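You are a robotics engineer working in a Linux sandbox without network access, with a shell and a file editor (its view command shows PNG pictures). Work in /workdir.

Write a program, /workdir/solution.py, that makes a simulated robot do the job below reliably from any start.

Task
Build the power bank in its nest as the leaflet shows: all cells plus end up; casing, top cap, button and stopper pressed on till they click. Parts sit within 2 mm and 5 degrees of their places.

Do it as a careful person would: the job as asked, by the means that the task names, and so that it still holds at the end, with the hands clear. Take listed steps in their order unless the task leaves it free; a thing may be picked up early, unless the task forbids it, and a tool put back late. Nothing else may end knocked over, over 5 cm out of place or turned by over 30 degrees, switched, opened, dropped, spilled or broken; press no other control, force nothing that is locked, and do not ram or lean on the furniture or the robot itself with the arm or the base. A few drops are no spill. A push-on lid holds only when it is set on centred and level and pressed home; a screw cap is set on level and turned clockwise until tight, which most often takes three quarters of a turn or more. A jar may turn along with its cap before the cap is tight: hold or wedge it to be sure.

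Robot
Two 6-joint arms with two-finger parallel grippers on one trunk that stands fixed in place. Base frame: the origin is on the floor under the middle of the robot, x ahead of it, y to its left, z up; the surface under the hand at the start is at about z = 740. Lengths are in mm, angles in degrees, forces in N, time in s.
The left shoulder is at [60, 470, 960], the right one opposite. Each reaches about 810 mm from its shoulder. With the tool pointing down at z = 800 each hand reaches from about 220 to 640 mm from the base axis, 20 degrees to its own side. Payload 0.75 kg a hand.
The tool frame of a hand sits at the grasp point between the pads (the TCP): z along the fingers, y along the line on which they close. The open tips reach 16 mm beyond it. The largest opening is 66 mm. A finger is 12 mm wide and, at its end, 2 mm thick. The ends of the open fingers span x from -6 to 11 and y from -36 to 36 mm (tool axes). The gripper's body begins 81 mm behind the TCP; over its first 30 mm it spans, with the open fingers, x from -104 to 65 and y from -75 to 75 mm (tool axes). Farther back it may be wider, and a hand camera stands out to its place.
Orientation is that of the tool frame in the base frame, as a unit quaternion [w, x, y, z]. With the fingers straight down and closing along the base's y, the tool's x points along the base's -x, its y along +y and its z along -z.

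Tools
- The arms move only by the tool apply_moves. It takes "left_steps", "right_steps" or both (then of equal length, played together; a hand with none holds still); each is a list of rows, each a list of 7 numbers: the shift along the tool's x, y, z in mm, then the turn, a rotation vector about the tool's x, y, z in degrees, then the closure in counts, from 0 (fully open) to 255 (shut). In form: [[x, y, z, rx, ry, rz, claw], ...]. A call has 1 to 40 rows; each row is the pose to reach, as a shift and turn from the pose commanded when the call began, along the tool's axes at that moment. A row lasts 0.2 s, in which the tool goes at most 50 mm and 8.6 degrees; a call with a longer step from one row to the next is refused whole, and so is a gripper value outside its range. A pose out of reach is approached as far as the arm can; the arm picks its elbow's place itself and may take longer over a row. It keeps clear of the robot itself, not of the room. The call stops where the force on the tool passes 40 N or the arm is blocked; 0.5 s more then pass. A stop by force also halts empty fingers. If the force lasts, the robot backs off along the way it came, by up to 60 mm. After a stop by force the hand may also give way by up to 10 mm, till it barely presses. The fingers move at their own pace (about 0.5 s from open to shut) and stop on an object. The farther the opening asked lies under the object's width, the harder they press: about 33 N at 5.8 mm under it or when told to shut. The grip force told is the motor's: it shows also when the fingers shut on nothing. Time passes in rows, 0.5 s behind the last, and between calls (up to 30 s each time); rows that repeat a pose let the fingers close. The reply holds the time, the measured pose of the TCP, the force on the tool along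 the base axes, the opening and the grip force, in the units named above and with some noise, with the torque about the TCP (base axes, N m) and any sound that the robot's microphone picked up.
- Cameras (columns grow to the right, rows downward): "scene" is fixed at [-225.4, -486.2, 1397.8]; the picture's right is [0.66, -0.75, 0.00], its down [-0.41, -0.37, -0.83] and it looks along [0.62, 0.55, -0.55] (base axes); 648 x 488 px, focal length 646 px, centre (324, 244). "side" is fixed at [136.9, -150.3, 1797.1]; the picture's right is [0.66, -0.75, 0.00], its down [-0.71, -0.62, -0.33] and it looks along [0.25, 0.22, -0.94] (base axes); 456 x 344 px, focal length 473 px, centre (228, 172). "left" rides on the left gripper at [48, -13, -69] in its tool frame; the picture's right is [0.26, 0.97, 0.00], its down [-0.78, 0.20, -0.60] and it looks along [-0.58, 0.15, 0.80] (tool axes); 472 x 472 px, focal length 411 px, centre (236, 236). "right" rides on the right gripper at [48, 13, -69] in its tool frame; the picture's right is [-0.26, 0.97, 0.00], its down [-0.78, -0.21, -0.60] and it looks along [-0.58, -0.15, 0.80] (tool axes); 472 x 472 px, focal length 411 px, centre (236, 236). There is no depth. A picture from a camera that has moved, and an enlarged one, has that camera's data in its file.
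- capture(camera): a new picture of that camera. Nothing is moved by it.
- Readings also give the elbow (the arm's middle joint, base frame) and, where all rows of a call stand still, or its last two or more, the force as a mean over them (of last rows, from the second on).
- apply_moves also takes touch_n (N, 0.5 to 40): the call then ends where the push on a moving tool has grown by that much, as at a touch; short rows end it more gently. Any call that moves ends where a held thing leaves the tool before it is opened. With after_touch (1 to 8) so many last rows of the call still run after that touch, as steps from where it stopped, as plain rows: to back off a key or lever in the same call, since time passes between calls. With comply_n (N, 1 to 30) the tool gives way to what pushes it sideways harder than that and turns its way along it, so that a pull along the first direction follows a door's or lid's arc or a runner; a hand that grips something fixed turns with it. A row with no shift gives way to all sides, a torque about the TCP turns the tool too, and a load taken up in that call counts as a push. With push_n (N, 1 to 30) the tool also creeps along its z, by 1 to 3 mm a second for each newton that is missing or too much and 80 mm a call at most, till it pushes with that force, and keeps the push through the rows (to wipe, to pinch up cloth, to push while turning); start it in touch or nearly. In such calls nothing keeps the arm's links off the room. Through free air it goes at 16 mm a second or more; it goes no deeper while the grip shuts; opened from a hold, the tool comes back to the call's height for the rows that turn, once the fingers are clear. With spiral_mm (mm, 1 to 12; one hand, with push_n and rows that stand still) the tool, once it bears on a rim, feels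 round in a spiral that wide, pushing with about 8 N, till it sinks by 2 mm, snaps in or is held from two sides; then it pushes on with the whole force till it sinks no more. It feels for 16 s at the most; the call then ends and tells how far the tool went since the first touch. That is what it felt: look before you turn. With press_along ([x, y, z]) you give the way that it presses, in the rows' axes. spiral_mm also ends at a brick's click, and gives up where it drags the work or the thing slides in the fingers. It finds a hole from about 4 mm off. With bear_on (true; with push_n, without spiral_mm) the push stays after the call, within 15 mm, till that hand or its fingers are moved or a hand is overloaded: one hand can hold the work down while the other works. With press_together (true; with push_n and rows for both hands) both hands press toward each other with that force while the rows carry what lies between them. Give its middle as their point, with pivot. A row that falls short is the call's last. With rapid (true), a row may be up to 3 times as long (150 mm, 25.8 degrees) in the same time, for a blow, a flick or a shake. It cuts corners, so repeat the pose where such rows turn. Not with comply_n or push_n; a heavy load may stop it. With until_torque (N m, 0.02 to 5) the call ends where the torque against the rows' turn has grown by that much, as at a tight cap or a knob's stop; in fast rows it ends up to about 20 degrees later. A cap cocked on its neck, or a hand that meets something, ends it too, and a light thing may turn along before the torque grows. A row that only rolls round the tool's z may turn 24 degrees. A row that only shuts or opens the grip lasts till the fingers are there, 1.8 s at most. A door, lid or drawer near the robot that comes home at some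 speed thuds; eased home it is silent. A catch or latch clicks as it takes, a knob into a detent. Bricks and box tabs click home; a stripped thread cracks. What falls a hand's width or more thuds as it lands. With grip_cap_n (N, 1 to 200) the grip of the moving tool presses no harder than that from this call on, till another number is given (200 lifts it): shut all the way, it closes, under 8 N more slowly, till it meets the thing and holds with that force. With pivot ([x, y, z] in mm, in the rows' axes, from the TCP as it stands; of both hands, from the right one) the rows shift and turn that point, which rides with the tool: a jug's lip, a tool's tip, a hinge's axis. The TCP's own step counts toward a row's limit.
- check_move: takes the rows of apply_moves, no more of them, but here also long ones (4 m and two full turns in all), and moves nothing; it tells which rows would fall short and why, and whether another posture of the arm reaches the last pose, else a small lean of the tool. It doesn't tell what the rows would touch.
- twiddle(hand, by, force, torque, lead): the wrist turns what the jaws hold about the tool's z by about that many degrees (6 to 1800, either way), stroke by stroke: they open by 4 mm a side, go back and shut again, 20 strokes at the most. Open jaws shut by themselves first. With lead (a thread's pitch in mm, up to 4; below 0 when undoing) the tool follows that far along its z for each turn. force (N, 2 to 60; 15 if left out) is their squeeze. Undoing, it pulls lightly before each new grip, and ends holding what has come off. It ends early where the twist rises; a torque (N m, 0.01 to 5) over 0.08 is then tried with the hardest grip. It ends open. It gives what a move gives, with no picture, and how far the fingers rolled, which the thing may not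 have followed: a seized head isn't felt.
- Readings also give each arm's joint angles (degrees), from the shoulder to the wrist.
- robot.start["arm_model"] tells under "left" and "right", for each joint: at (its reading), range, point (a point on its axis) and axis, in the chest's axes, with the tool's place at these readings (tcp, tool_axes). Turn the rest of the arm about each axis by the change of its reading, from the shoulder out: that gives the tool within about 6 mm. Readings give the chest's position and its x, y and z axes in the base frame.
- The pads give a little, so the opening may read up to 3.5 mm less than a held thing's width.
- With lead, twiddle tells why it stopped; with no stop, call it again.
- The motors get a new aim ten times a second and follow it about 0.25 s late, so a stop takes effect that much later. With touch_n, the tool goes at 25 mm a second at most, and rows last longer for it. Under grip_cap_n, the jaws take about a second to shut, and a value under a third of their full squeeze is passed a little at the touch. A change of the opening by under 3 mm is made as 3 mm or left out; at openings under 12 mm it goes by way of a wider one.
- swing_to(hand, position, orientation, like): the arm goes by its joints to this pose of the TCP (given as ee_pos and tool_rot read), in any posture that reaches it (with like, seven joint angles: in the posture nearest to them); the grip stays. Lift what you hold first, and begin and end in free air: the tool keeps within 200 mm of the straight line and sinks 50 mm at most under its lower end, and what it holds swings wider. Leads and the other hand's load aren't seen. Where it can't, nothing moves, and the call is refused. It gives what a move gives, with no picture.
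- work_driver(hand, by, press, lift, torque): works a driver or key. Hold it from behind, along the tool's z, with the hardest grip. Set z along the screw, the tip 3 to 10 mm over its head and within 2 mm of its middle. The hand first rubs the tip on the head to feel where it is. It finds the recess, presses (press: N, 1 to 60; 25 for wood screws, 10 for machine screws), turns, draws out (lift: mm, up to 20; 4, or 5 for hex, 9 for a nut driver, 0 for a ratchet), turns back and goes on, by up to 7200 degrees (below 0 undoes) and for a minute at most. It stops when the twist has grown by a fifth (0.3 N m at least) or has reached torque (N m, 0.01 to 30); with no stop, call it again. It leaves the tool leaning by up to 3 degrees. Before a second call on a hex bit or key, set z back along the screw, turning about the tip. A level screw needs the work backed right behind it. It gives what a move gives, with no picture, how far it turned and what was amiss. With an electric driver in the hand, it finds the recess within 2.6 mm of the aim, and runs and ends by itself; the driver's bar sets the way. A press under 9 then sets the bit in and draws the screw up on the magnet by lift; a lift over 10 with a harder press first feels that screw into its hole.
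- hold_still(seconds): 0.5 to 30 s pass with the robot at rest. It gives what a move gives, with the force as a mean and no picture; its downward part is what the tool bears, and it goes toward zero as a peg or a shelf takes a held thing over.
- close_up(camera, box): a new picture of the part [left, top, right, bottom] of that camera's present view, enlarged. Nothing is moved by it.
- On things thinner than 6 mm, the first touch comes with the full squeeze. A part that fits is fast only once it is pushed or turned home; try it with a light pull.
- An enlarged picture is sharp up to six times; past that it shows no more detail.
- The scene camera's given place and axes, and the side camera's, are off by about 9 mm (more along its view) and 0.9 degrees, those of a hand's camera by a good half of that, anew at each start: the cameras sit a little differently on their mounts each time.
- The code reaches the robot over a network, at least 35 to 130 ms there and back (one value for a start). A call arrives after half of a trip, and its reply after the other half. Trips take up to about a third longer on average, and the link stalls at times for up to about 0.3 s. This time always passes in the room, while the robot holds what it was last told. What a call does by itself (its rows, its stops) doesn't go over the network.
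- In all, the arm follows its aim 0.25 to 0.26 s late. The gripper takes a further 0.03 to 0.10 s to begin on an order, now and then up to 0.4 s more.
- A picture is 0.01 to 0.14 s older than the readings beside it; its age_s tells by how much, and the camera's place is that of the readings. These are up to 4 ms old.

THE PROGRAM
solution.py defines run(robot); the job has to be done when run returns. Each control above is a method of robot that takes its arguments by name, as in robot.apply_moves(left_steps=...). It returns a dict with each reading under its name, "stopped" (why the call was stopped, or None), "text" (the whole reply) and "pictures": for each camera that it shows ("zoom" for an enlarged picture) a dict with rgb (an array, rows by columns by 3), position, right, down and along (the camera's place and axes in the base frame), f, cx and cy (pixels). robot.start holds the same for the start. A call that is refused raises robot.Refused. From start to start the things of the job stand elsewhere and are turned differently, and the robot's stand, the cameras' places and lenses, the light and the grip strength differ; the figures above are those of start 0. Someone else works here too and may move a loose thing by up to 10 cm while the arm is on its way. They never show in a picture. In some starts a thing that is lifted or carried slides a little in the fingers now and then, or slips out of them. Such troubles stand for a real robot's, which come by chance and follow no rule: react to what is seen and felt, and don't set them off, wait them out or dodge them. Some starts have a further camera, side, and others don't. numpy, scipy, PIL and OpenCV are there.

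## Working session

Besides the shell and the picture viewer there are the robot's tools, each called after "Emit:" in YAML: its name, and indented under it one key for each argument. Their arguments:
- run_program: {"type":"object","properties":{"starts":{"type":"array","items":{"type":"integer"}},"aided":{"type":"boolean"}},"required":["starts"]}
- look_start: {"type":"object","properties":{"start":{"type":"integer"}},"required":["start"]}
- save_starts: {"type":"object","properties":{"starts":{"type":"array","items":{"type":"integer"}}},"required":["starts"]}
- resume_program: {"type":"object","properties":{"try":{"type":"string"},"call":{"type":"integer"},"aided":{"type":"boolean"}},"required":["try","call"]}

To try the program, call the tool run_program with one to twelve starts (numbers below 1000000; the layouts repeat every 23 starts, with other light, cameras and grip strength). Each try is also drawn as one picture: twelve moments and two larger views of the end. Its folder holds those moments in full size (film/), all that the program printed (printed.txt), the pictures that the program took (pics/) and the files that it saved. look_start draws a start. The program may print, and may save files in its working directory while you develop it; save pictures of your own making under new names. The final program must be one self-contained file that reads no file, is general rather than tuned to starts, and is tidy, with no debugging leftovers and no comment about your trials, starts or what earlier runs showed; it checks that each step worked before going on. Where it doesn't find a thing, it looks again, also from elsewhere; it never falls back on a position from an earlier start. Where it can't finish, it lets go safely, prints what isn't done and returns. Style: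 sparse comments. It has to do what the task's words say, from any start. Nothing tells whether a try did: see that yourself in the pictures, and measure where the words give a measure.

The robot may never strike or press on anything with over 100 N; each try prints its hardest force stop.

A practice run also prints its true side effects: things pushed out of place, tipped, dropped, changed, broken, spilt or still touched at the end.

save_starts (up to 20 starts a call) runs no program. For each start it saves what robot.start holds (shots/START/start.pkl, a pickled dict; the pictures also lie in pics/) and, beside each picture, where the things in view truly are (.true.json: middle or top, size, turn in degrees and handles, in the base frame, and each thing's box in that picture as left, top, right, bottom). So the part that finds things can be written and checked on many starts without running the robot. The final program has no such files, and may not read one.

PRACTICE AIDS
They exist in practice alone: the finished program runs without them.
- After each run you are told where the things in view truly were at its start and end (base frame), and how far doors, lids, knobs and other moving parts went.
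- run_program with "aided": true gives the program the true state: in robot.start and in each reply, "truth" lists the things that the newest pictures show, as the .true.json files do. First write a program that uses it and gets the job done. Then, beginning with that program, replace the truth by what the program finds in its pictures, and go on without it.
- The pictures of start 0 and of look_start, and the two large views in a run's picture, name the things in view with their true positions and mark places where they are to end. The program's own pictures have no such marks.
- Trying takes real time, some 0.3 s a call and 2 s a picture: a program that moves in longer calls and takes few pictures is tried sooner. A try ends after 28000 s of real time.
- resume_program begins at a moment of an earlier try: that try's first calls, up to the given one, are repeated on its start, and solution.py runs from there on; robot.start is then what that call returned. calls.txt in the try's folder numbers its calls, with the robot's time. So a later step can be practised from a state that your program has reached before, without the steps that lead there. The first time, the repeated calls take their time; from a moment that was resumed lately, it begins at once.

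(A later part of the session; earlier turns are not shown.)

```bash
cd /workdir; awk '/PICK top cap/{f=1} f{print} /BUILT top cap/{f=0}' runs/038_start92/log.txt | grep "LOOK\|SHOVE\|STEER\|TROUBLE\|PICK\|LOWERED\|stack\|locate" | cut -c1-165 | head -75; grep -c SHOVE runs/038_start*/log.txt | tr '\n' ' '
```

```text
[743] PICK top cap right cost 6.3 last at [-26.   0.   6.] z [-0.5   0.   -0.87] 43.0 43.0
[747] locate top cap s0.70 n418 moved [ 0.3  0.1 -0.2 -0.8  0.3  0. ] [ 470.2 -335.7  745.4] yaw 21.7 tilt 1.0 TRUE [478, -329, 745] yaw 23 tilt 0
[747] locate top cap s0.48 n415 moved [   0.3    0.1   -0.1   -2.5    2.  -180. ] [ 470.2 -335.8  745.5] yaw -158.3 tilt 1.0 TRUE [478, -329, 745] yaw 23 tilt 0
[756] locate top cap s0.78 n241 moved [ 0.2 -0.   0.1  0.3  0.2  0.2] [ 470.1 -335.8  766.6] yaw 22.0 tilt 1.3 TRUE [477, -329, 767] yaw 23 tilt 0
[759] locate top cap s0.76 n239 moved [-0.  -0.1 -0.1 -0.1 -0.   0.1] [405.9  68.8 860.7] yaw -91.0 tilt 0.2 TRUE [407, 74, 861] yaw -90 tilt 1
[759] stack 1 s0.45 n71 guide [-0. -0.  0.] [0.  0.  0.3] r [ 0.1  0.1 -0.2  0.  -0.  -0. ]
[759] LOOK top cap h [24.6 24.6 25.1 25.1] off [[1.1, 1.4], [-32.4, -33.3]]
[764] locate top cap s0.42 n496 moved [ 0.   0.   0.2 -1.1  0.8  0.3] [437.4  68.3 842.7] yaw -90.4 tilt 1.6 TRUE [439, 73, 843] yaw -90 tilt 1
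[764] stack 2 s0.58 n183 guide [-0.2 -0.3 -0.1] [0.  0.1 0. ] r [ 0.4 -0.9  0.1 -0.1 -0.3 -0.1] l [ 0.1 -0.1 -0.2  0.   0.  -0.1]
[764] LOOK top cap h [5.6 5.3 8.4 8.1] off [[1.8, 1.5], [-1.6, -0.6]]
[768] locate top cap s0.47 n415 moved [ 0.2 -0.1  0.5  0.3 -1.2 -0.1] [437.7  69.6 839.2] yaw -91.1 tilt 1.1 TRUE [439, 75, 839] yaw -90 tilt 1
[768] stack 2 s0.61 n162 guide [ 0.1 -0.5 -0.1] [ 0.1  0.  -0.1] r [ 0.4 -0.6  0.6 -0.  -0.3 -0. ] l [ 0.1 -0.1 -0.3  0.   0.  -0.1]
[768] LOOK top cap h [3.6 4.1 2.6 3.1] off [[0.1, 0.1], [-0.4, -0.1]]
[768] SHOVE top cap
[771] locate top cap s0.56 n429 moved [-0.3  0.1 -0.1  0.8  1.8 -0.1] [437.7  68.8 838.8] yaw -90.8 tilt 1.7 TRUE [439, 74, 839] yaw -90 tilt 2
[771] stack 2 s0.63 n152 guide [ 0.3 -1.2 -0.1] [ 0.1 -0.3  0. ] r [ 0.3 -0.4  1.  -0.1 -0.2 -0. ] l [ 0.1 -0.1 -0.3 -0.   0.  -0.1]
[771] LOOK top cap h [4.7 4.1 2.4 1.8] off [[0.3, 0.2], [-0.4, -0.3]]
[775] locate top cap s0.59 n501 moved [-0.  -0.  -0.3  0.1  0.1 -0. ] [437.9  69.7 849.2] yaw -90.7 tilt 1.9 TRUE [439, 75, 849] yaw -90 tilt 2
[775] stack 2 s0.59 n195 guide [ 0.3 -0.4 -0.1] [ 0.   0.1 -0. ] r [ 0.3 -0.7  0.8 -0.1 -0.2 -0.1] l [ 0.1 -0.1 -0.3 -0.   0.  -0.1]
[775] LOOK top cap h [15.4 15.1 12.3 12. ] off [[-0.6, -0.8], [-1.0, -0.6]]
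[787] locate top cap s0.52 n458 moved [ 0.1 -0.3  1.1 -1.8 -0.2  0. ] [438.4  68.9 840.2] yaw -91.0 tilt 1.7 TRUE [440, 74, 840] yaw -90 tilt 2
[787] stack 2 s0.59 n159 guide [-0.1 -0.2 -0.1] [-0.   0.1 -0.2] r [ 0.6 -0.4  1.  -0.  -0.2 -0.1] l [ 0.1 -0.1 -0.3 -0.   0.  -0.1]
[787] LOOK top cap h [2.9 2.9 6.1 6.1] off [[1.1, 1.0], [-0.3, -0.0]]
[787] SHOVE top cap
[790] locate top cap s0.66 n441 moved [ 0.   0.  -0.1 -0.2 -0.   0. ] [438.1  69.9 839.7] yaw -91.1 tilt 1.4 TRUE [439, 75, 840] yaw -90 tilt 1
[790] stack 2 s0.56 n158 guide [-0.4 -0.4 -0.1] [-0.1  0.  -0.1] r [ 0.5 -0.6  0.8 -0.1 -0.1 -0.1] l [ 0.1 -0.1 -0.3 -0.  -0.  -0.1]
[790] LOOK top cap h [2.7 2.6 5.3 5.1] off [[0.1, 0.1], [-0.1, -0.3]]
[794] locate top cap s0.58 n491 moved [ 0.   0.   0.3  0.1 -0.  -0. ] [439.4  69.4 849.6] yaw -90.9 tilt 1.4 TRUE [441, 75, 850] yaw -90 tilt 1
[794] stack 2 s0.62 n172 guide [-0.2 -0.1 -0.1] [-0.   0.1 -0.3] r [ 0.4 -0.3  0.8 -0.  -0.1 -0.1] l [ 0.1 -0.1 -0.4 -0.  -0.  -0.1]
[794] LOOK top cap h [12.5 12.5 15.1 15.1] off [[0.5, 0.4], [0.6, 1.1]]
[801] locate top cap s0.67 n436 moved [ 0.1  0.2 -0.5  1.3 -0.4  0.1] [438.8  70.1 838.9] yaw -91.3 tilt 1.3 TRUE [440, 76, 839] yaw -90 tilt 1
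[801] stack 2 s0.60 n162 guide [-0.2 -0.4 -0.1] [-0.   0.  -0.2] r [ 0.2 -0.   0.7  0.  -0.1 -0.1] l [ 0.1 -0.1 -0.4 -0.  -0.  -0.1]
[801] LOOK top cap h [4.4 4.4 1.8 1.9] off [[-0.4, -0.3], [0.7, 0.4]]
[801] SHOVE top cap
[804] locate top cap s0.65 n430 moved [ 0.  -0.   0.1  0.1 -0.  -0. ] [438.4  69.3 838.8] yaw -91.1 tilt 1.2 TRUE [439, 75, 839] yaw -90 tilt 1
[804] stack 2 s0.64 n158 guide [ 0.3 -0.9 -0.1] [ 0.  -0.3 -0.2] r [ 0.3  0.1  0.8  0.  -0.  -0.1] l [ 0.1 -0.1 -0.4  0.  -0.  -0.1]
[804] LOOK top cap h [4.2 4.1 1.9 1.8] off [[-0.0, -0.0], [0.7, 0.6]]
[808] locate top cap s0.63 n507 moved [-0.1 -0.  -0.1  0.1  0.4 -0. ] [438.9  70.5 850.6] yaw -91.0 tilt 1.8 TRUE [440, 76, 851] yaw -90 tilt 2
[808] stack 2 s0.61 n172 guide [ 0.5 -0.5 -0. ] [ 0.   0.  -0.2] r [ 0.4  0.1  0.7  0.  -0.  -0.1] l [ 0.1 -0.1 -0.4  0.  -0.  -0.1]
[808] LOOK top cap h [16.5 16.4 13.1 13. ] off [[-1.5, -1.5], [0.6, 0.7]]
[814] locate top cap s0.61 n452 moved [ 0.2  0.3 -0.4  1.7 -0.4  0.2] [439.   70.6 839.3] yaw -91.0 tilt 2.0 TRUE [440, 76, 839] yaw -90 tilt 2
[814] stack 2 s0.60 n158 guide [ 0.  -0.1  0. ] [-0.   0.1 -0.2] r [ 0.4  0.2  0.8  0.   0.1 -0.1] l [ 0.1 -0.1 -0.4 -0.  -0.  -0.1]
[814] LOOK top cap h [5.3 5.3 1.3 1.4] off [[-1.1, -1.2], [0.4, 0.5]]
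[814] SHOVE top cap
[817] locate top cap s0.66 n437 moved [ 0.  -0.   0.1 -0.3 -0.2 -0. ] [439.3  69.3 838.8] yaw -91.2 tilt 1.5 TRUE [440, 75, 839] yaw -90 tilt 2
[817] stack 2 s0.60 n159 guide [-0.1 -0.2  0.1] [-0.1  0.1 -0.2] r [ 0.4  0.1  0.7 -0.   0.1 -0.1] l [ 0.1 -0.2 -0.4 -0.  -0.  -0.1]
[817] LOOK top cap h [4.3 4.3 1.3 1.3] off [[0.2, 0.2], [1.0, 0.8]]
[821] locate top cap s0.60 n512 moved [-0.   0.   0.1  0.   0.4 -0. ] [439.6  69.7 849.4] yaw -91.1 tilt 1.7 TRUE [440, 75, 849] yaw -90 tilt 2
[821] stack 2 s0.61 n170 guide [0.1 0.  0.1] [-0.   0.1 -0.3] r [ 0.3  0.   0.6 -0.   0.2 -0.1] l [ 0.2 -0.3 -0.4 -0.  -0.  -0.1]
[821] LOOK top cap h [15.  14.9 11.8 11.8] off [[-0.3, -0.4], [0.7, 0.9]]
[828] locate top cap s0.66 n455 moved [ 0.1  0.2 -0.5  1.7 -0.3  0.1] [439.1  70.7 839.2] yaw -90.9 tilt 2.0 TRUE [440, 76, 839] yaw -90 tilt 2
[828] stack 2 s0.62 n159 guide [-0.2 -0.3  0.1] [-0.   0.  -0.3] r [ 0.3 -0.   0.8 -0.   0.2 -0.1] l [ 0.2 -0.4 -0.4 -0.  -0.  -0.1]
[828] LOOK top cap h [5.1 5.2 1.2 1.3] off [[-0.9, -1.1], [0.4, 0.9]]
[828] SHOVE top cap
[831] locate top cap s0.68 n438 moved [-0.  -0.1  0.1 -0.6 -0.1  0. ] [439.1  69.6 838.7] yaw -91.2 tilt 1.4 TRUE [440, 75, 839] yaw -90 tilt 2
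[831] stack 2 s0.62 n157 guide [-0.  -0.6  0.2] [-0.1 -0.1 -0.2] r [ 0.5 -0.1  0.7 -0.1  0.2 -0.1] l [ 0.2 -0.4 -0.4 -0.  -0.  -0.1]
[831] LOOK top cap h [4.  4.1 1.2 1.3] off [[-0.2, -0.2], [1.0, 0.8]]
[835] locate top cap s0.56 n513 moved [ 0.   0.1  0.3  0.1  0.4 -0. ] [439.7  70.1 849.3] yaw -91.2 tilt 1.6 TRUE [440, 76, 851] yaw -90 tilt 2
[835] stack 2 s0.62 n170 guide [ 0.2 -0.5  0.2] [ 0.   0.1 -0.2] r [ 0.4  0.   0.8 -0.   0.3 -0.1] l [ 0.2 -0.5 -0.4 -0.  -0.  -0.1]
[835] LOOK top cap h [14.7 14.8 11.6 11.7] off [[-0.9, -0.9], [1.6, 1.5]]
[851] locate top cap s0.61 n465 moved [-0.2 -0.5  0.1 -1.5  0.3  0. ] [439.   69.1 839.6] yaw -91.2 tilt 1.5 TRUE [440, 75, 840] yaw -90 tilt 1
[851] stack 2 s0.63 n161 guide [-0.3 -0.9  0.2] [-0.  -0.2 -0.3] r [ 1.  -0.4  0.6 -0.   0.3 -0.1] l [ 0.2 -0.4 -0.4 -0.  -0.  -0.1]
[851] LOOK top cap h [2.4 2.3 5.2 5. ] off [[1.0, 0.9], [1.0, 1.1]]
[851] SHOVE top cap
[854] locate top cap s0.67 n464 moved [ 0.   0.   0.1 -0.  -0.2  0. ] [438.4  70.3 839.6] yaw -91.2 tilt 1.3 TRUE [439, 76, 840] yaw -90 tilt 1
[854] stack 2 s0.64 n160 guide [-0.5 -1.3  0.1] [-0.1 -0.5 -0.1] r [ 1.  -0.3  0.5 -0.   0.3 -0.1] l [ 0.2 -0.4 -0.4 -0.  -0.  -0.1]
[854] LOOK top cap h [2.6 2.3 4.9 4.6] off [[-0.1, -0.0], [1.0, 0.6]]
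[858] locate top cap s0.54 n517 moved [-0.   0.  -0.1 -0.  -0.1 -0. ] [437.   67.3 845. ] yaw -91.1 tilt 1.8 TRUE [437, 73, 845] yaw -90 tilt 2
[858] stack 2 s0.57 n199 guide [-0.4 -1.1  0.5] [-0.  -0.3 -0.1] r [ 0.5  0.4  0.3  0.   0.4 -0.1] l [ 0.2 -0.4 -0.4 -0.  -0.  -0.1]
[858] LOOK top cap h [ 7.1  6.8 10.4 10.2] off [[2.8, 2.8], [-0.4, -0.7]]
[859] TROUBLE Trouble('the top cap does not go in') in ['deliver', 'run', 'work', 'enter']
[861] locate top cap s0.71 n224 moved [ 0.1  0.   0.1 -0.  -0.7  0.1] [437.1  70.5 871.5] yaw -90.5 tilt 1.5 TRUE [438, 75, 872] yaw -90 tilt 0
[864] locate top cap s0.75 n244 moved [ 0.   0.1  0.   0.1  0.1 -0. ] [282.1  79.6 769. ] yaw -90.1 tilt 0.1 TRUE [283, 83, 770] yaw -89 tilt 1
[869] PICK top cap left cost 2.5 last at [0.  0.  4.4] z [ 0.17 -0.   -0.98] 43.0 43.0
[873] locate top cap s0.64 n469 moved [ 0.9 -0.1 -0.   0.3 -0.1  0.1] [283.2  81.  745. ] yaw -89.9 tilt 0.3 TRUE [284, 84, 745] yaw -89 tilt 0
runs/038_start102/log.txt:1 runs/038_start103/log.txt:0 runs/038_start105/log.txt:1 runs/038_start106/log.txt:0 runs/038_start87/log.txt:1 runs/038_start92/log.txt:7 runs/038_start93/log.txt:2 runs/038_start94/log.txt:2 runs/038_start96/log.txt:4 runs/038_start97/log.txt:1 runs/038_start98/log.txt:1 runs/038_start99/log.txt:0 
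```

```bash
cd /workdir; wc -l src/*.py; ls; ls dev | head -100
```

```text
   106 src/a_head.py
    89 src/b_mesh.py
   145 src/c_parts.py
   224 src/d_vision.py
    38 src/e_kin.py
   119 src/f_arm.py
    81 src/g_calib.py
   392 src/h_find.py
   285 src/i_plan.py
   205 src/j_rig.py
   317 src/k_job.py
  1016 src/l_work.py
  3017 total
__pycache__
dev
pics
runs
shots
solution.py
src
src_v1
src_v2
src_v3
src_v4
src_v5
src_v6
src_v7
src_v7b
src_v8
start0
tmp
P.json
P2.json
RESUME
all.sh
b.sh
base0.py
build.sh
bundle.py
cas.py
crop.py
dry.py
ed.py
fing.py
fits.py
guard.py
hooks.py
lay.py
lay2.py
lib.py
mem.py
models.py
mon.sh
mont.py
p1.py
p2.py
p3.py
rect.py
replay.py
rstat.py
seg.sh
show.py
sim.py
sim2.py
sim3.py
smallset.py
st.py
stock.py
sum.sh
sv.py
t1.py
t10.py
t11.py
t12.py
t13.py
t14.py
t15.py
t16.py
t17.py
t18.py
t19.py
t2.py
t20.py
t21.py
t22.py
t23.py
t24.py
t25.py
t26.py
t27.py
t28.py
t29.py
t3.py
t30.py
t31.py
t32.py
t33.py
t34.py
t35.py
t36.py
t37.py
t38.py
t39.py
t4.py
t40.py
t41.py
t42.py
t43.py
t44.py
t45.py
t5.py
t50.py
t51.py
t52.py
t53.py
t54.py
t55.py
t6.py
t60.py
t7.py
t77.py
t8.py
t8b.py
t8c.py
t9.py
t_fallen.py
t_glare.py
t_nest.py
t_seat.py
t_small.py
t_upset.py
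```

```bash
cd /workdir; cat src/l_work.py | head -520
```

```text
# ---------------------------------------------------------------- the steps of the leaflet

# A rim that a part meets at some height over its seat: the play there along and across the nest,
# how hard the part may be rubbed about on it, and whose rim it is.
Gate = collections.namedtuple('Gate', 'height play rub guide', defaults=(0, None))


class Step:
    """A part, what it goes on, its seat there, the gates on the way and how far off its seat it can sit.

    The fingertips can land at the height rim over the seat; the part may then still be spare too high.
    A flat part goes in at a slope (a turn about its own axes), one end or one long edge first.
    """

    def __init__(self, kind, base, seat, gates, loose=(0.35, 0.35), rim=-99, spare=0, slope=(0, 0, 0), clicks=False):
        self.kind, self.base, self.seat, self.gates, self.loose = kind, base, pose(seat), gates, loose
        self.rim, self.spare, self.slope, self.clicks = rim, spare, np.array(slope, float), clicks


STEPS = [
    Step('bottom cap', 'nest', (0, 0, 0), [Gate(8.7, (0.6, 1.0), 4.5)], (0.5, 1.2)),
    Step('green plate', 'bottom cap', (0, 0, 4), [Gate(7, (1.0, 0.3))], rim=7, spare=2, slope=(0, 9, 0)),
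    Step('black holder', 'bottom cap', (0, 0, 5.6), [Gate(5.4, (0.45, 0.45), 4.5)], rim=5.4, spare=1.5),
    *[Step('cell', 'black holder', (k * PITCH, 0, 0.8), [Gate(11.2, (0.6, 0.6))], (0.65, 0.65)) for k in range(-2, 3)],
    Step('orange holder', 'black holder', (0, 0, 56.1), [Gate(9.1, (0.7, 0.7), 2.2, 'cell')], (0.65, 0.65)),
    Step('red plate', 'orange holder', (0, 0, 10.25), [Gate(4.75, (0.55, 1.3))], rim=0, spare=4.6, slope=(14, 0, 0)),
    Step('board', 'orange holder', (0, 0, 11.85), [Gate(3.15, (0.55, 1.3))], slope=(12, 0, 0)),
    Step('casing', 'bottom cap', (0, 0, 4), [Gate(73, (0.8, 0.8), 0, 'orange holder'), Gate(13.6, (0.9, 0.9), 7.5, 'black holder'),
                                             Gate(7, (0.7, 0.7), 7.5)], (0.2, 0.2), clicks=True),
    Step('top cap', 'casing', (0, 0, 76.8), [Gate(5.2, (0.55, 0.55), 4.5)], (0.2, 0.2), rim=5.2, spare=2.2, clicks=True),
    Step('button', 'top cap', (32, 0, 5.15), [Gate(4.9, (0.6, 0.6), 3)], rim=4.85, spare=2.2, clicks=True),
    Step('stopper', 'top cap', (-28, 0, 4.8), [Gate(5.2, (0.6, 0.6), 3)], rim=5.2, spare=2.2, clicks=True),
]
INSET = 2.5  # how far inside its gate the lower side of a sloping part comes down
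PUSHES, RUBS = (8, 15, 22, 28, 33), (1.5, 2.2, 3, 4.5, 6, 7.5)
# Where a gate may truly be, from where the pictures have it.
BIASES = 0.3 * np.array(list(itertools.product(range(-8, 9), repeat=2)))


def sloped(kind, T, slope):
    """The pose T with one side raised, the other still on its level."""
    R = rot(slope)
    return T @ pose(np.abs(R[2, :2]) @ SHAPES[kind].hi[:2] * EZ, R)


def backed(T, distance):
    return T @ pose((0, 0, -distance))


def passing(offsets, play):
    """How likely a part at each of the offsets is to pass a gate, for each bias."""
    return np.exp(-0.5 * norm((offsets[:, None] - BIASES) / play) ** 2)


def feet_of(mesh):
    """The corners of a long part's underside, or the middle of a short one's."""
    return np.array([(x * mesh.hi[0], y * mesh.hi[1], 0) for x, y in CORNERS]) if mesh.hi[0] > 45 else np.zeros((1, 3))


class Stack:
    """How the parts built in, the arms and the load stand to the nest, from all pictures of one step.

    Each has a nudge about a common origin; a part's nudge also moves what it carries, an arm's is its trim.
    """

    LOAD = -3

    def __init__(self, job, origin):
        self.job, self.origin, self.things, self.seen_from = job, pose(origin), [job.nest, *job.built], {}
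        self.home, count = [thing.T for thing in self.things], len(self.things) + 3
        self.links, self.mean, self.cov = np.eye(count), np.zeros((count, 6)), np.eye(6 * count).reshape(count, 6, count, 6) * 1e-4
        for k, thing in enumerate(job.built, 1):
            self.links[k] += self.links[self.things.index(job.part(thing.step.base))]
            along, across = thing.step.loose
            self.cov[k, :, k] = self.here(thing.T, (along, across, 0.15), (0.3, 0.15, 0.8 * across))
        self.free = self.cov.copy()

    def here(self, T, shift, turn):
        """The covariance about the origin for a doubt along and about the axes of T."""
        A = np.c_[np.eye(6, 3), twists(T[:3, 3], np.eye(3), self.origin[:3, 3])]
        return A @ spread(shift, turn, T[:3, :3]) @ A.T

    def number(self, arm):
        return self.job.arms.index(arm) - 2

    def motion(self, nudge):
        return nudged(self.origin, nudge) @ inv(self.origin)

    def motion_of(self, things):
        return self.motion(np.mean([self.links[self.things.index(thing)] @ self.mean for thing in things], 0))

    def place(self, nudges, shots=()):
        for thing, home, nudge in zip(self.things, self.home, self.links @ nudges):
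            thing.T = self.motion(nudge) @ home
        for arm in self.job.arms:
            arm.trim = self.motion(nudges[self.number(arm)])
        for shot in shots:
            shot.place()

    def jog(self, arm):
        """A touch may have shifted the parts within their play, and bent the arm."""
        self.cov += 0.4 * self.free
        self.cov[self.number(arm), :, self.number(arm)] += spread(0.45, 0.1)

    def loosen(self):
        """Forgets how the parts lie within their play."""
        self.mean[:self.LOAD] = 0
        self.cov += 3 * self.free

    def search(self, shots, guides):
        """A first guess of the nudges that are still in much doubt, one after the other."""
        nudges = self.mean.copy()
        tasks = [(self.number(shot.arm), things, [shot], share)
                 for shot in shots for things, share in ((self.things, 1), (self.things[:1], 0.3))]
        for k in sorted({*range(1, len(self.things))[:1], *map(self.things.index, guides)} - {0}):
            tasks.append((k, list(itertools.compress(self.things, self.links[:, k])), shots, 1))
        self.place(nudges, shots)
        for k, things, some, share in tasks:
            cov = self.cov[k, :, k] * share
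            if cov[0, 0] + cov[1, 1] > 0.3:
                group = [(thing.mesh, inv(self.origin) @ thing.T) for thing in things]
                fit = Fit(some, group, self.origin, cov, self.job.hiding(things, some), count=400, rounds=3)
                nudges[k] += np.sign(k) * gap(fit.T, self.origin)
                self.place(nudges, shots)
        return nudges

    def look(self, shots, guides):
        """Takes in new shots; tells for each edge point of the guides and the last part how well it was found."""
        for shot in shots:
            doubt = min(0.05 + 0.08 * np.abs(shot.q - self.seen_from.get(shot.arm, np.inf)).max(), 1.5)
            self.cov[self.number(shot.arm), :, self.number(shot.arm)] += spread((doubt, doubt, doubt / 2), doubt / 5)
            self.seen_from[shot.arm] = shot.q
        nudges, things, links = self.search(shots, guides), list(self.things), self.links.copy()
        holder = next((arm for arm in self.job.arms if arm.load), None)
        if holder:
            self.job.sight_load(holder, shots)
            things.append(holder.load)
            links[self.LOAD, self.number(holder)] = 1
            self.cov[self.LOAD] = self.cov[:, :, self.LOAD] = 0
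            self.cov[self.LOAD, :, self.LOAD] = self.here(holder.tool(), (0.6, 0.4, 0.6), (1, 0.7, 0.5))
        prior = np.linalg.inv(self.cov.reshape(nudges.size, -1))
        for _ in range(2):
            rows = []
            for shot in shots:
                others = [*self.job.hiding(things, [shot]), *shot.fingers()]
                X, u, n, steps, body = visible_edges(shot, [thing.body() for thing in things], others, 1600)
                if len(X):
                    moves = links[body] - self.links[self.number(shot.arm)]
                    J = moves[:, :, None] * edge_jacobian(shot, X, n, self.origin[:3, 3])[:, None]
                    rows.append((J.reshape(len(X), -1), *edge_candidates(shot, u, n, steps, 4), body))
            if not rows:
                raise Trouble('the nest is out of sight')
            J, offset, score, body = (np.concatenate(x) for x in zip(*rows))
            step, found, H = match_edges(J, offset, score, np.zeros(nudges.size), prior, (nudges - self.mean).ravel(),
                                         (1.6, 1.2, 0.9, 0.7, 0.6), 0.12)
            nudges += step.reshape(-1, 6)
            self.place(nudges, shots)
            if holder:
                holder.load.T = self.motion(step.reshape(-1, 6)[self.LOAD]) @ holder.tool() @ holder.grasp
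                holder.grasp = inv(holder.tool()) @ holder.load.T
        nudges[self.LOAD] = 0
        self.mean, self.cov = nudges, np.linalg.inv(prior + H).reshape(self.cov.shape)
        return found[np.isin(body, [things.index(thing) for thing in (*guides, self.things[-1])])]


class Seating:
    """Sees to it that a part which lies at its seat is all the way in."""

    def __init__(self, job, step, thing):
        self.job, self.rig, self.step, self.thing = job, job.rig, step, thing
        self.place, self.axes, self.gate = job.seat(step), job.nest.T[:3, :3], step.gates[0]
        self.stack, self.corners = Stack(job, self.place[:3, 3] + self.gate.height * EZ), feet_of(thing.mesh)
        self.arm = self.watcher = self.sight = None
        job.clicks = min(job.clicks, job.rig.clicks)

    def guides(self):
        """The things that make up the present gate."""
        return [thing for thing in self.stack.things if thing.kind == (self.gate.guide or self.step.base)]

    def guided(self, T):
        """A planned pose, moved as the guides have turned out to lie."""
        return self.stack.motion_of(self.guides()) @ T

    def scene(self):
        T = self.arm.tool() @ self.arm.grasp if self.arm.load else self.thing.T
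        return np.r_[box_of(*self.job.part(self.step.base).body()), box_of(self.thing.mesh, T)]

    def look(self, arm=None, clear=False):
        """Looks with the working hand and the watching hand, or with one hand alone; clear: nothing touches the stack."""
        shots = [self.rig.shot(arm or self.arm)]
        if self.watcher and not arm:
            shots.append(self.rig.shot(self.watcher, self.scene()))
        for _ in range(2):
            found = self.stack.look(shots, self.guides())
            if len(shots) < 2 or len(found) < 100 or found.mean() > 0.12:
                return shots
            self.stack.loosen()
        if clear:
            raise Lost('the %s is not in its place' % self.guides()[0].kind)
        return shots

    def clicked(self):
        return self.step.clicks and self.rig.clicks > self.job.clicks

    def press(self, arm, point):
        """Pushes down harder and harder till there is a click, then eases off."""
        start = arm.tool()
        with contextlib.suppress(Trouble):
            for force in PUSHES:
                if not self.clicked():
                    self.rig.bear(arm, shifted(start, (arm.tool() - start)[2, 3] * EZ), point, force)
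        self.rig.bear(arm, arm.tool(), point, 3)

    def fingertip(self, X):
        cost, *way = self.job.fingertip([X], self.axes, Room(self.job.heights(), np.full(EXTENT, TABLE, np.float32)))
        if not np.isfinite(cost):
            raise Trouble('out of reach')
        return way

    def touch(self, X):
        """Sets the shut fingertips of a hand lightly on the point X; tells the arm and the point on it that touches."""
        job, (arm, T, point) = self.job, self.fingertip(X)
        job.hover(arm, T)
        self.look(arm)
        job.set_on(arm, T, point)
        self.stack.jog(arm)
        return arm, point

    def seen(self):
        """Where the part lies now that it is let go, and how far its corners are from their places."""
        job, thing, shots = self.job, self.thing, self.look()
        seat = min(twins_of(thing.kind, self.guided(self.place)), key=lambda T: norm(gap(T, thing.T)[3:]))
        best = job.refit(thing, shots, spread((1.2, 1.2, 0.4), (0.5, 0.5, 1)), seat)
        high, (length, width, _) = self.step.gates[-1].height, thing.mesh.hi
        tilts = [about(axis, sign * min(np.degrees(high / size / 2), 20)) for axis, size in ((0, width), (1, length)) for sign in (-1, 1)]
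        for askew in [pose(high * EZ), *(pose(high / 2 * EZ, R) for R in tilts if length > 45)]:
            fit = job.refit(thing, shots, spread(1.5, (3, 1.5, 1.5), self.axes), seat @ askew)
            if fit.score > best.score + 0.04:
                best = fit
        if best.score < 0.2:
            raise Lost('the %s is gone from its seat' % thing.kind)
        thing.T = best.T
        return apply(best.T, self.corners) - apply(seat, self.corners)

    def settle(self, off):
        """Nudges a part that lies on a rim toward its place, with a fingertip near its worse end."""
        ends = off.reshape(2, 2, 3).mean(1)
        worse = int(np.argmax(norm(ends)))
        normal = self.thing.T[:3, 2] * (1, 1, 0)
        way = unit(-ends[worse] * (1, 1, 0) / 2 + unit(normal) * min(norm(normal) / 0.03, 1))
        spot = apply(self.thing.T, ((2 * worse - 1) * 42, 0, 2 if self.thing.kind in PLATES else self.thing.mesh.hi[2]))
        arm, _ = self.touch(spot)
        self.rig.line(arm, shifted(arm.tool(), way * (norm(ends[worse, :2]) + 2.5) - EZ), 2, free=False)
        self.job.withdraw(arm)

    def call_watcher(self):
        self.watcher = self.job.watch(self.arm, self.scene())
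        if self.watcher:
            self.sight = self.scene().mean(0) - (self.watcher.tool() @ self.watcher.lens())[:3, 3]

    def review(self):
        """Brings both cameras to look at the part."""
        self.arm, T, _ = self.fingertip(apply(self.thing.T, (0, 0, self.thing.mesh.hi[2])))
        self.job.look_over(self.arm, self.thing, inv(self.thing.T) @ T)
        self.call_watcher()

    def give_up(self, reason):
        """Leaves the part to be taken out again."""
        self.thing.tried, self.thing.examined = True, self.thing.kind not in SMALL
        raise Trouble('the %s %s' % (self.thing.kind, reason))

    def check(self):
        """Makes sure that the part let go lies in its seat, or ready to be pressed home."""
        limit = self.step.gates[-1].height - 1.2 if self.step.clicks else 1.8
        for nudges_left in range(3, -1, -1):
            off = self.seen()
            if off[:, 2].max() < limit or self.clicked():
                return
            if not nudges_left or len(self.corners) == 1 or norm(off).max() > 12:
                self.give_up('is not in its seat')
            self.settle(off)
            self.review()

    def complete(self):
        if not self.clicked():
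            self.check()
        for _ in range(3 * self.step.clicks):
            if not self.clicked():
                presser, point = self.touch(apply(self.thing.T, (0, 0, self.thing.mesh.hi[2])))
                self.press(presser, point)
                self.job.withdraw(presser)
        if self.step.clicks and not self.clicked():
            self.give_up('does not click')

    def work(self):
        self.thing.tried = True
        self.review()
        self.complete()

    def run(self):
        job, thing = self.job, self.thing
        try:
            self.work()
        except Trouble:
            job.vain_sights += [] if self.sight is None else [self.sight]
            raise
        finally:
            self.stack.place(0 * self.stack.mean)
        thing.T, thing.step = self.place, self.step
        job.loose.remove(thing)
        job.built.append(thing)
        job.clicks, job.vain_sights = self.rig.clicks, []


class Fitting(Seating):
    """Puts the part that an arm holds into its seat, while the other arm watches."""

    def __init__(self, job, step, leg):
        super().__init__(job, step, leg.thing)
        self.leg, self.arm = leg, leg.arm
        level = apply(leg.end, self.corners)[:, 2]
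        self.leading = level < level.min() + 2
        middle = apply(leg.end, self.corners[self.leading]).mean(0)
        self.uphill = self.axes.T @ unit((leg.end[:3, 3] - middle) * (1, 1, 0)) * step.slope.any()
        self.rise = np.ptp(level)

    def tool_at(self, height, aside=(0, 0, 0)):
        """The tool pose that has the part so high over its place."""
        return self.guided(shifted(self.leg.end, height * EZ + self.axes @ aside)) @ inv(self.arm.grasp)

    def points(self):
        """The part's leading corners in the tool frame."""
        return apply(self.arm.grasp, self.corners[self.leading])

    def offsets(self):
        """How far the leading corners are from their places, in the nest's axes."""
        return (apply(self.arm.tool(), self.points()) - apply(self.tool_at(0), self.points())) @ self.axes

    def height(self):
        return self.offsets()[:, 2]

    def lowest(self):
        """The height at which the fingertips land."""
        tips = apply(self.leg.end @ inv(self.arm.grasp), opened(FINGER_ENDS, self.leg.grasp.width))[:, 2].min()
        return max(self.place[2, 3] + self.step.rim - tips, 0)

    def approach(self):
        job, arm, rig = self.job, self.arm, self.rig
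        others = [thing for thing in job.built if thing.kind == self.thing.kind]
        away = -4 * sum(np.sign(x) for thing in others if abs(x := (inv(self.place) @ thing.T)[0, 3]) < 1.5 * PITCH)
        tops = [box_of(*thing.body())[:, 2].max() - self.place[2, 3] for thing in self.stack.things if thing not in others]
        entry = max(self.gate.height, *tops)
        job.travel(arm, arm.joints(reachable(arm, self.tool_at(entry + 21, (away, -32, 0)))))
        rig.anchor(arm)
        self.look()
        rig.line(arm, self.tool_at(entry + 17, (away, 0, 0)), 12)
        rig.line(arm, self.tool_at(entry + 7, (away / 4, 0, 0)), 5)
        self.call_watcher()
        if job.check_poles(self.thing, self.look(clear=True)):
            arm.grasp = inv(arm.tool()) @ self.thing.T
            raise Trouble('the cell is upside down')

    def descend(self, height):
        """Goes down in short stretches that keep the part on its line."""
        start = self.height().mean()
        for level in np.linspace(start, height, int(abs(start - height) / 14) + 2)[1:]:
            self.rig.line(self.arm, self.tool_at(level, INSET * self.uphill), 5, free=False)
            if level > height:
                box = apply(self.arm.grasp, box_of(self.thing.mesh, ALONE))
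                self.rig.steer(self.arm, self.tool_at(level), box, (1.2, 1.2, 3), 3, self.axes)
        if start - height > 20:
            self.look()

    def try_gate(self, aside):
        """Aims the part at the gate and dips it; where it lands on the rim, feels round. Tells whether it is through."""
        arm, rig, gate = self.arm, self.rig, self.gate
        depth = max(gate.height - 3.5, self.lowest() - 0.5)
        inside = max(gate.height - 1.9, 0.65 * gate.height + 0.35 * self.lowest())
        q = arm.joints(self.tool_at(gate.height, aside + INSET * self.uphill))
        arc = arm.motion(q, self.points()).mean(0)[:, 1]
        axes = self.axes - np.outer(EZ, arc @ self.axes / arc[2]) * (1, 1, 0)
        tolerance = np.where(self.leading[:, None], (*gate.play, 1.1), (9, 1.4, self.rise / 3.5))
        if rig.steer(arm, arm.tool(q + SHOULDER * 2.5 / arc[2]), apply(arm.grasp, self.corners), tolerance, 10, axes) > 3:
            return False
        rig.dip(arm, self.points().mean(0), self.height().mean() - depth)
        if self.height().max() > inside and gate.rub:
            middle = self.tool_at(self.height().mean(), aside)
            rig.bear(arm, middle, self.points().mean(0), 5)
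            for sideways in RUBS:
                if sideways <= gate.rub and self.height().mean() > inside:
                    rig.rub(arm, middle, self.points().mean(0), 5, sideways)
        elif self.height().min() > inside:
            rig.dip(arm, self.points().mean(0), self.height().mean() - depth + 2.2)
        self.stack.jog(arm)
        if self.thing.kind != 'cell' or self.height().max() > inside:
            self.look()
        if gate.rub and self.height().min() < inside < self.height().max():
            self.shove(gate.rub)
        return self.height().max() < inside

    def shove(self, force):
        """Pushes a part that is in with one side toward that side, so that the other drops in too."""
        X, heights = apply(self.arm.tool(), self.points()), self.height()
        way = unit(np.linalg.lstsq((X - X.mean(0))[:, :2] @ self.axes[:2, :2] / self.thing.mesh.hi[:2], -heights, rcond=None)[0])
        way = self.axes[:, :2] @ way
        forces = 1.3 * force * (way + np.outer((0, 0, 0.5, 0.5, -0.5, -0.5, 0), np.cross(EZ, way)))
        self.rig.push(self.arm, self.arm.tool(), self.points().mean(0), np.r_[forces, [(0, 0, 0)]] - 6 * EZ)
        self.stack.jog(self.arm)
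        self.look()

    def enter(self):
        """Gets the part through the present gate, and past the last one as far down as it goes in the hand."""
        arm, rig, gate = self.arm, self.rig, self.gate
        belief, drifts = (1 + 2 * norm(BIASES) ** 2) ** -1.5, [np.zeros(2)]
        for _ in range(6):
            aim = BIASES[np.argmax(passing(BIASES, np.add(gate.play, 0.1)) @ belief)] - np.mean(drifts, 0)
            if self.try_gate(np.r_[aim, 0]) and (gate is not self.step.gates[-1] or self.lower()):
                return
            landed = (self.offsets() - INSET * self.uphill)[:, :2]
            belief *= 1 - 0.85 * passing(landed, gate.play).min(0)
            drifts.append(np.clip(landed.mean(0) - aim, -0.8, 0.8))
            rig.line(arm, shifted(arm.tool(), (gate.height + 5.5 - self.height().min()) * EZ), 4, free=False)
            if gate is self.step.gates[0]:
                rig.anchor(arm)
            self.stack.jog(arm)
            self.look(clear=gate is self.step.gates[0])
            rig.line(arm, self.tool_at(gate.height + 3, INSET * self.uphill), 4)
        raise Trouble('the %s does not go in' % self.thing.kind)

    def lower(self):
        """Takes the part down in stretches, while it follows; tells whether it came far enough."""
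        arm, rig, low = self.arm, self.rig, self.lowest()
        if self.step.slope[0]:
            return self.slide(min(low + 0.8, 3.3))
        if self.step.slope[1]:
            return self.line_up(max(low + 1, 2.8))
        while (height := self.height().mean()) > low + 0.6:
            if height > low + 3.5:
                rig.line(arm, self.tool_at(max(height - 5.5, low)), 3, free=False)
            else:
                rig.dip(arm, self.points().mean(0), height - low + 0.5)
            if self.height().mean() > height - 1:
                break
        if self.height().mean() > low + 1.2 and self.gate.rub and not self.step.clicks:
            rig.bear(arm, arm.tool(), self.points().mean(0), 7)
        return self.step.clicks or self.height().mean() < low + 3.5

    def slide(self, height):
        """Moves a sloping part sideways till its lower edge has met the posts, so that it falls in when let go."""
        goal = self.tool_at(height, -1.3 * self.uphill)
        self.rig.line(self.arm, goal, 1.5, free=False)
        return self.rig.steer(self.arm, goal, self.points(), (1.5, 0.7, 1), 3, self.axes) < 4

    def line_up(self, height):
        """Brings a sloping part's lower end to the wall and its upper end over the opening, so that it falls in when let go."""
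        arm, rig = self.arm, self.rig
        rig.steer(arm, self.tool_at(height, 1.5 * self.uphill), self.points(), (1, 0.45, 0.8), 3, self.axes)
        tolerance = np.where(self.leading[:, None], (0.5, 0.5, 0.9), (9, 0.35, 9))
        for tries in (6, 0, 6, 0, 6):
            if not tries:
                self.look()
            miss = rig.steer(arm, self.tool_at(height, -0.5 * self.uphill), apply(arm.grasp, self.corners), tolerance, tries, self.axes)
            if not tries and miss < 1.4:
                break
        return self.height().max() < self.gate.height - 1

    def work(self):
        self.approach()
        for self.gate in self.step.gates:
            self.descend(self.gate.height + 3)
            self.enter()
        is_casing = self.thing.kind == 'casing'
        for _ in range(2 * is_casing):
            if not self.clicked():
                self.press(self.arm, self.points().mean(0))
        if is_casing and not self.clicked():
            raise Trouble('the casing does not click')
        self.job.let_go(self.arm, self.leg.release, push_on=is_casing)
        self.stack.jog(self.arm)
        self.complete()


# ---------------------------------------------------------------- handling the parts

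# Thin plates roll out of a hard grip.
GRIPS, HARD_GRIP = {'green plate': 5, 'red plate': 5, 'board': 15}, 200
TIPS = TIP + np.outer((-0.1, 0.1), EY)
PATIENCE = 2000  # seconds after which no further attempt is begun


class Leg:
    """One carry of a part: by which arm and grasp, from which pose to which, and whether that is its seat."""

    def __init__(self, thing, arms, grasps, legs, cost):
        source, target, choice = legs[0]
        self.arm, self.grasp = arms[choice // len(grasps)], grasps[choice % len(grasps)]
        self.thing, self.cost, self.last = thing, cost, len(legs) == 1 and self.grasp.last
        self.start, skew = source.ways[source.way[choice]]
        self.hold = inv(self.start) @ skewed(self.start @ self.grasp.T, *skew)
        self.end, self.askew = target.ways[target.way[choice]][0], norm(np.divide(skew, (9, 18))) > 1.45
        self.opening, self.release, self.failures = source.opening[choice], target.opening[choice], 0


@contextlib.contextmanager
def shunning(arm, T):
    """Makes the arm's plans avoid the tool pose T from now on if something goes wrong meanwhile."""
    try:
        yield
    except Lost:
        raise
    except Trouble:
        arm.shunned.append(T)
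        raise


def holds(arm, grasp):
    return arm.width > 0.25 and -4.5 < arm.width - grasp.width < 3
```

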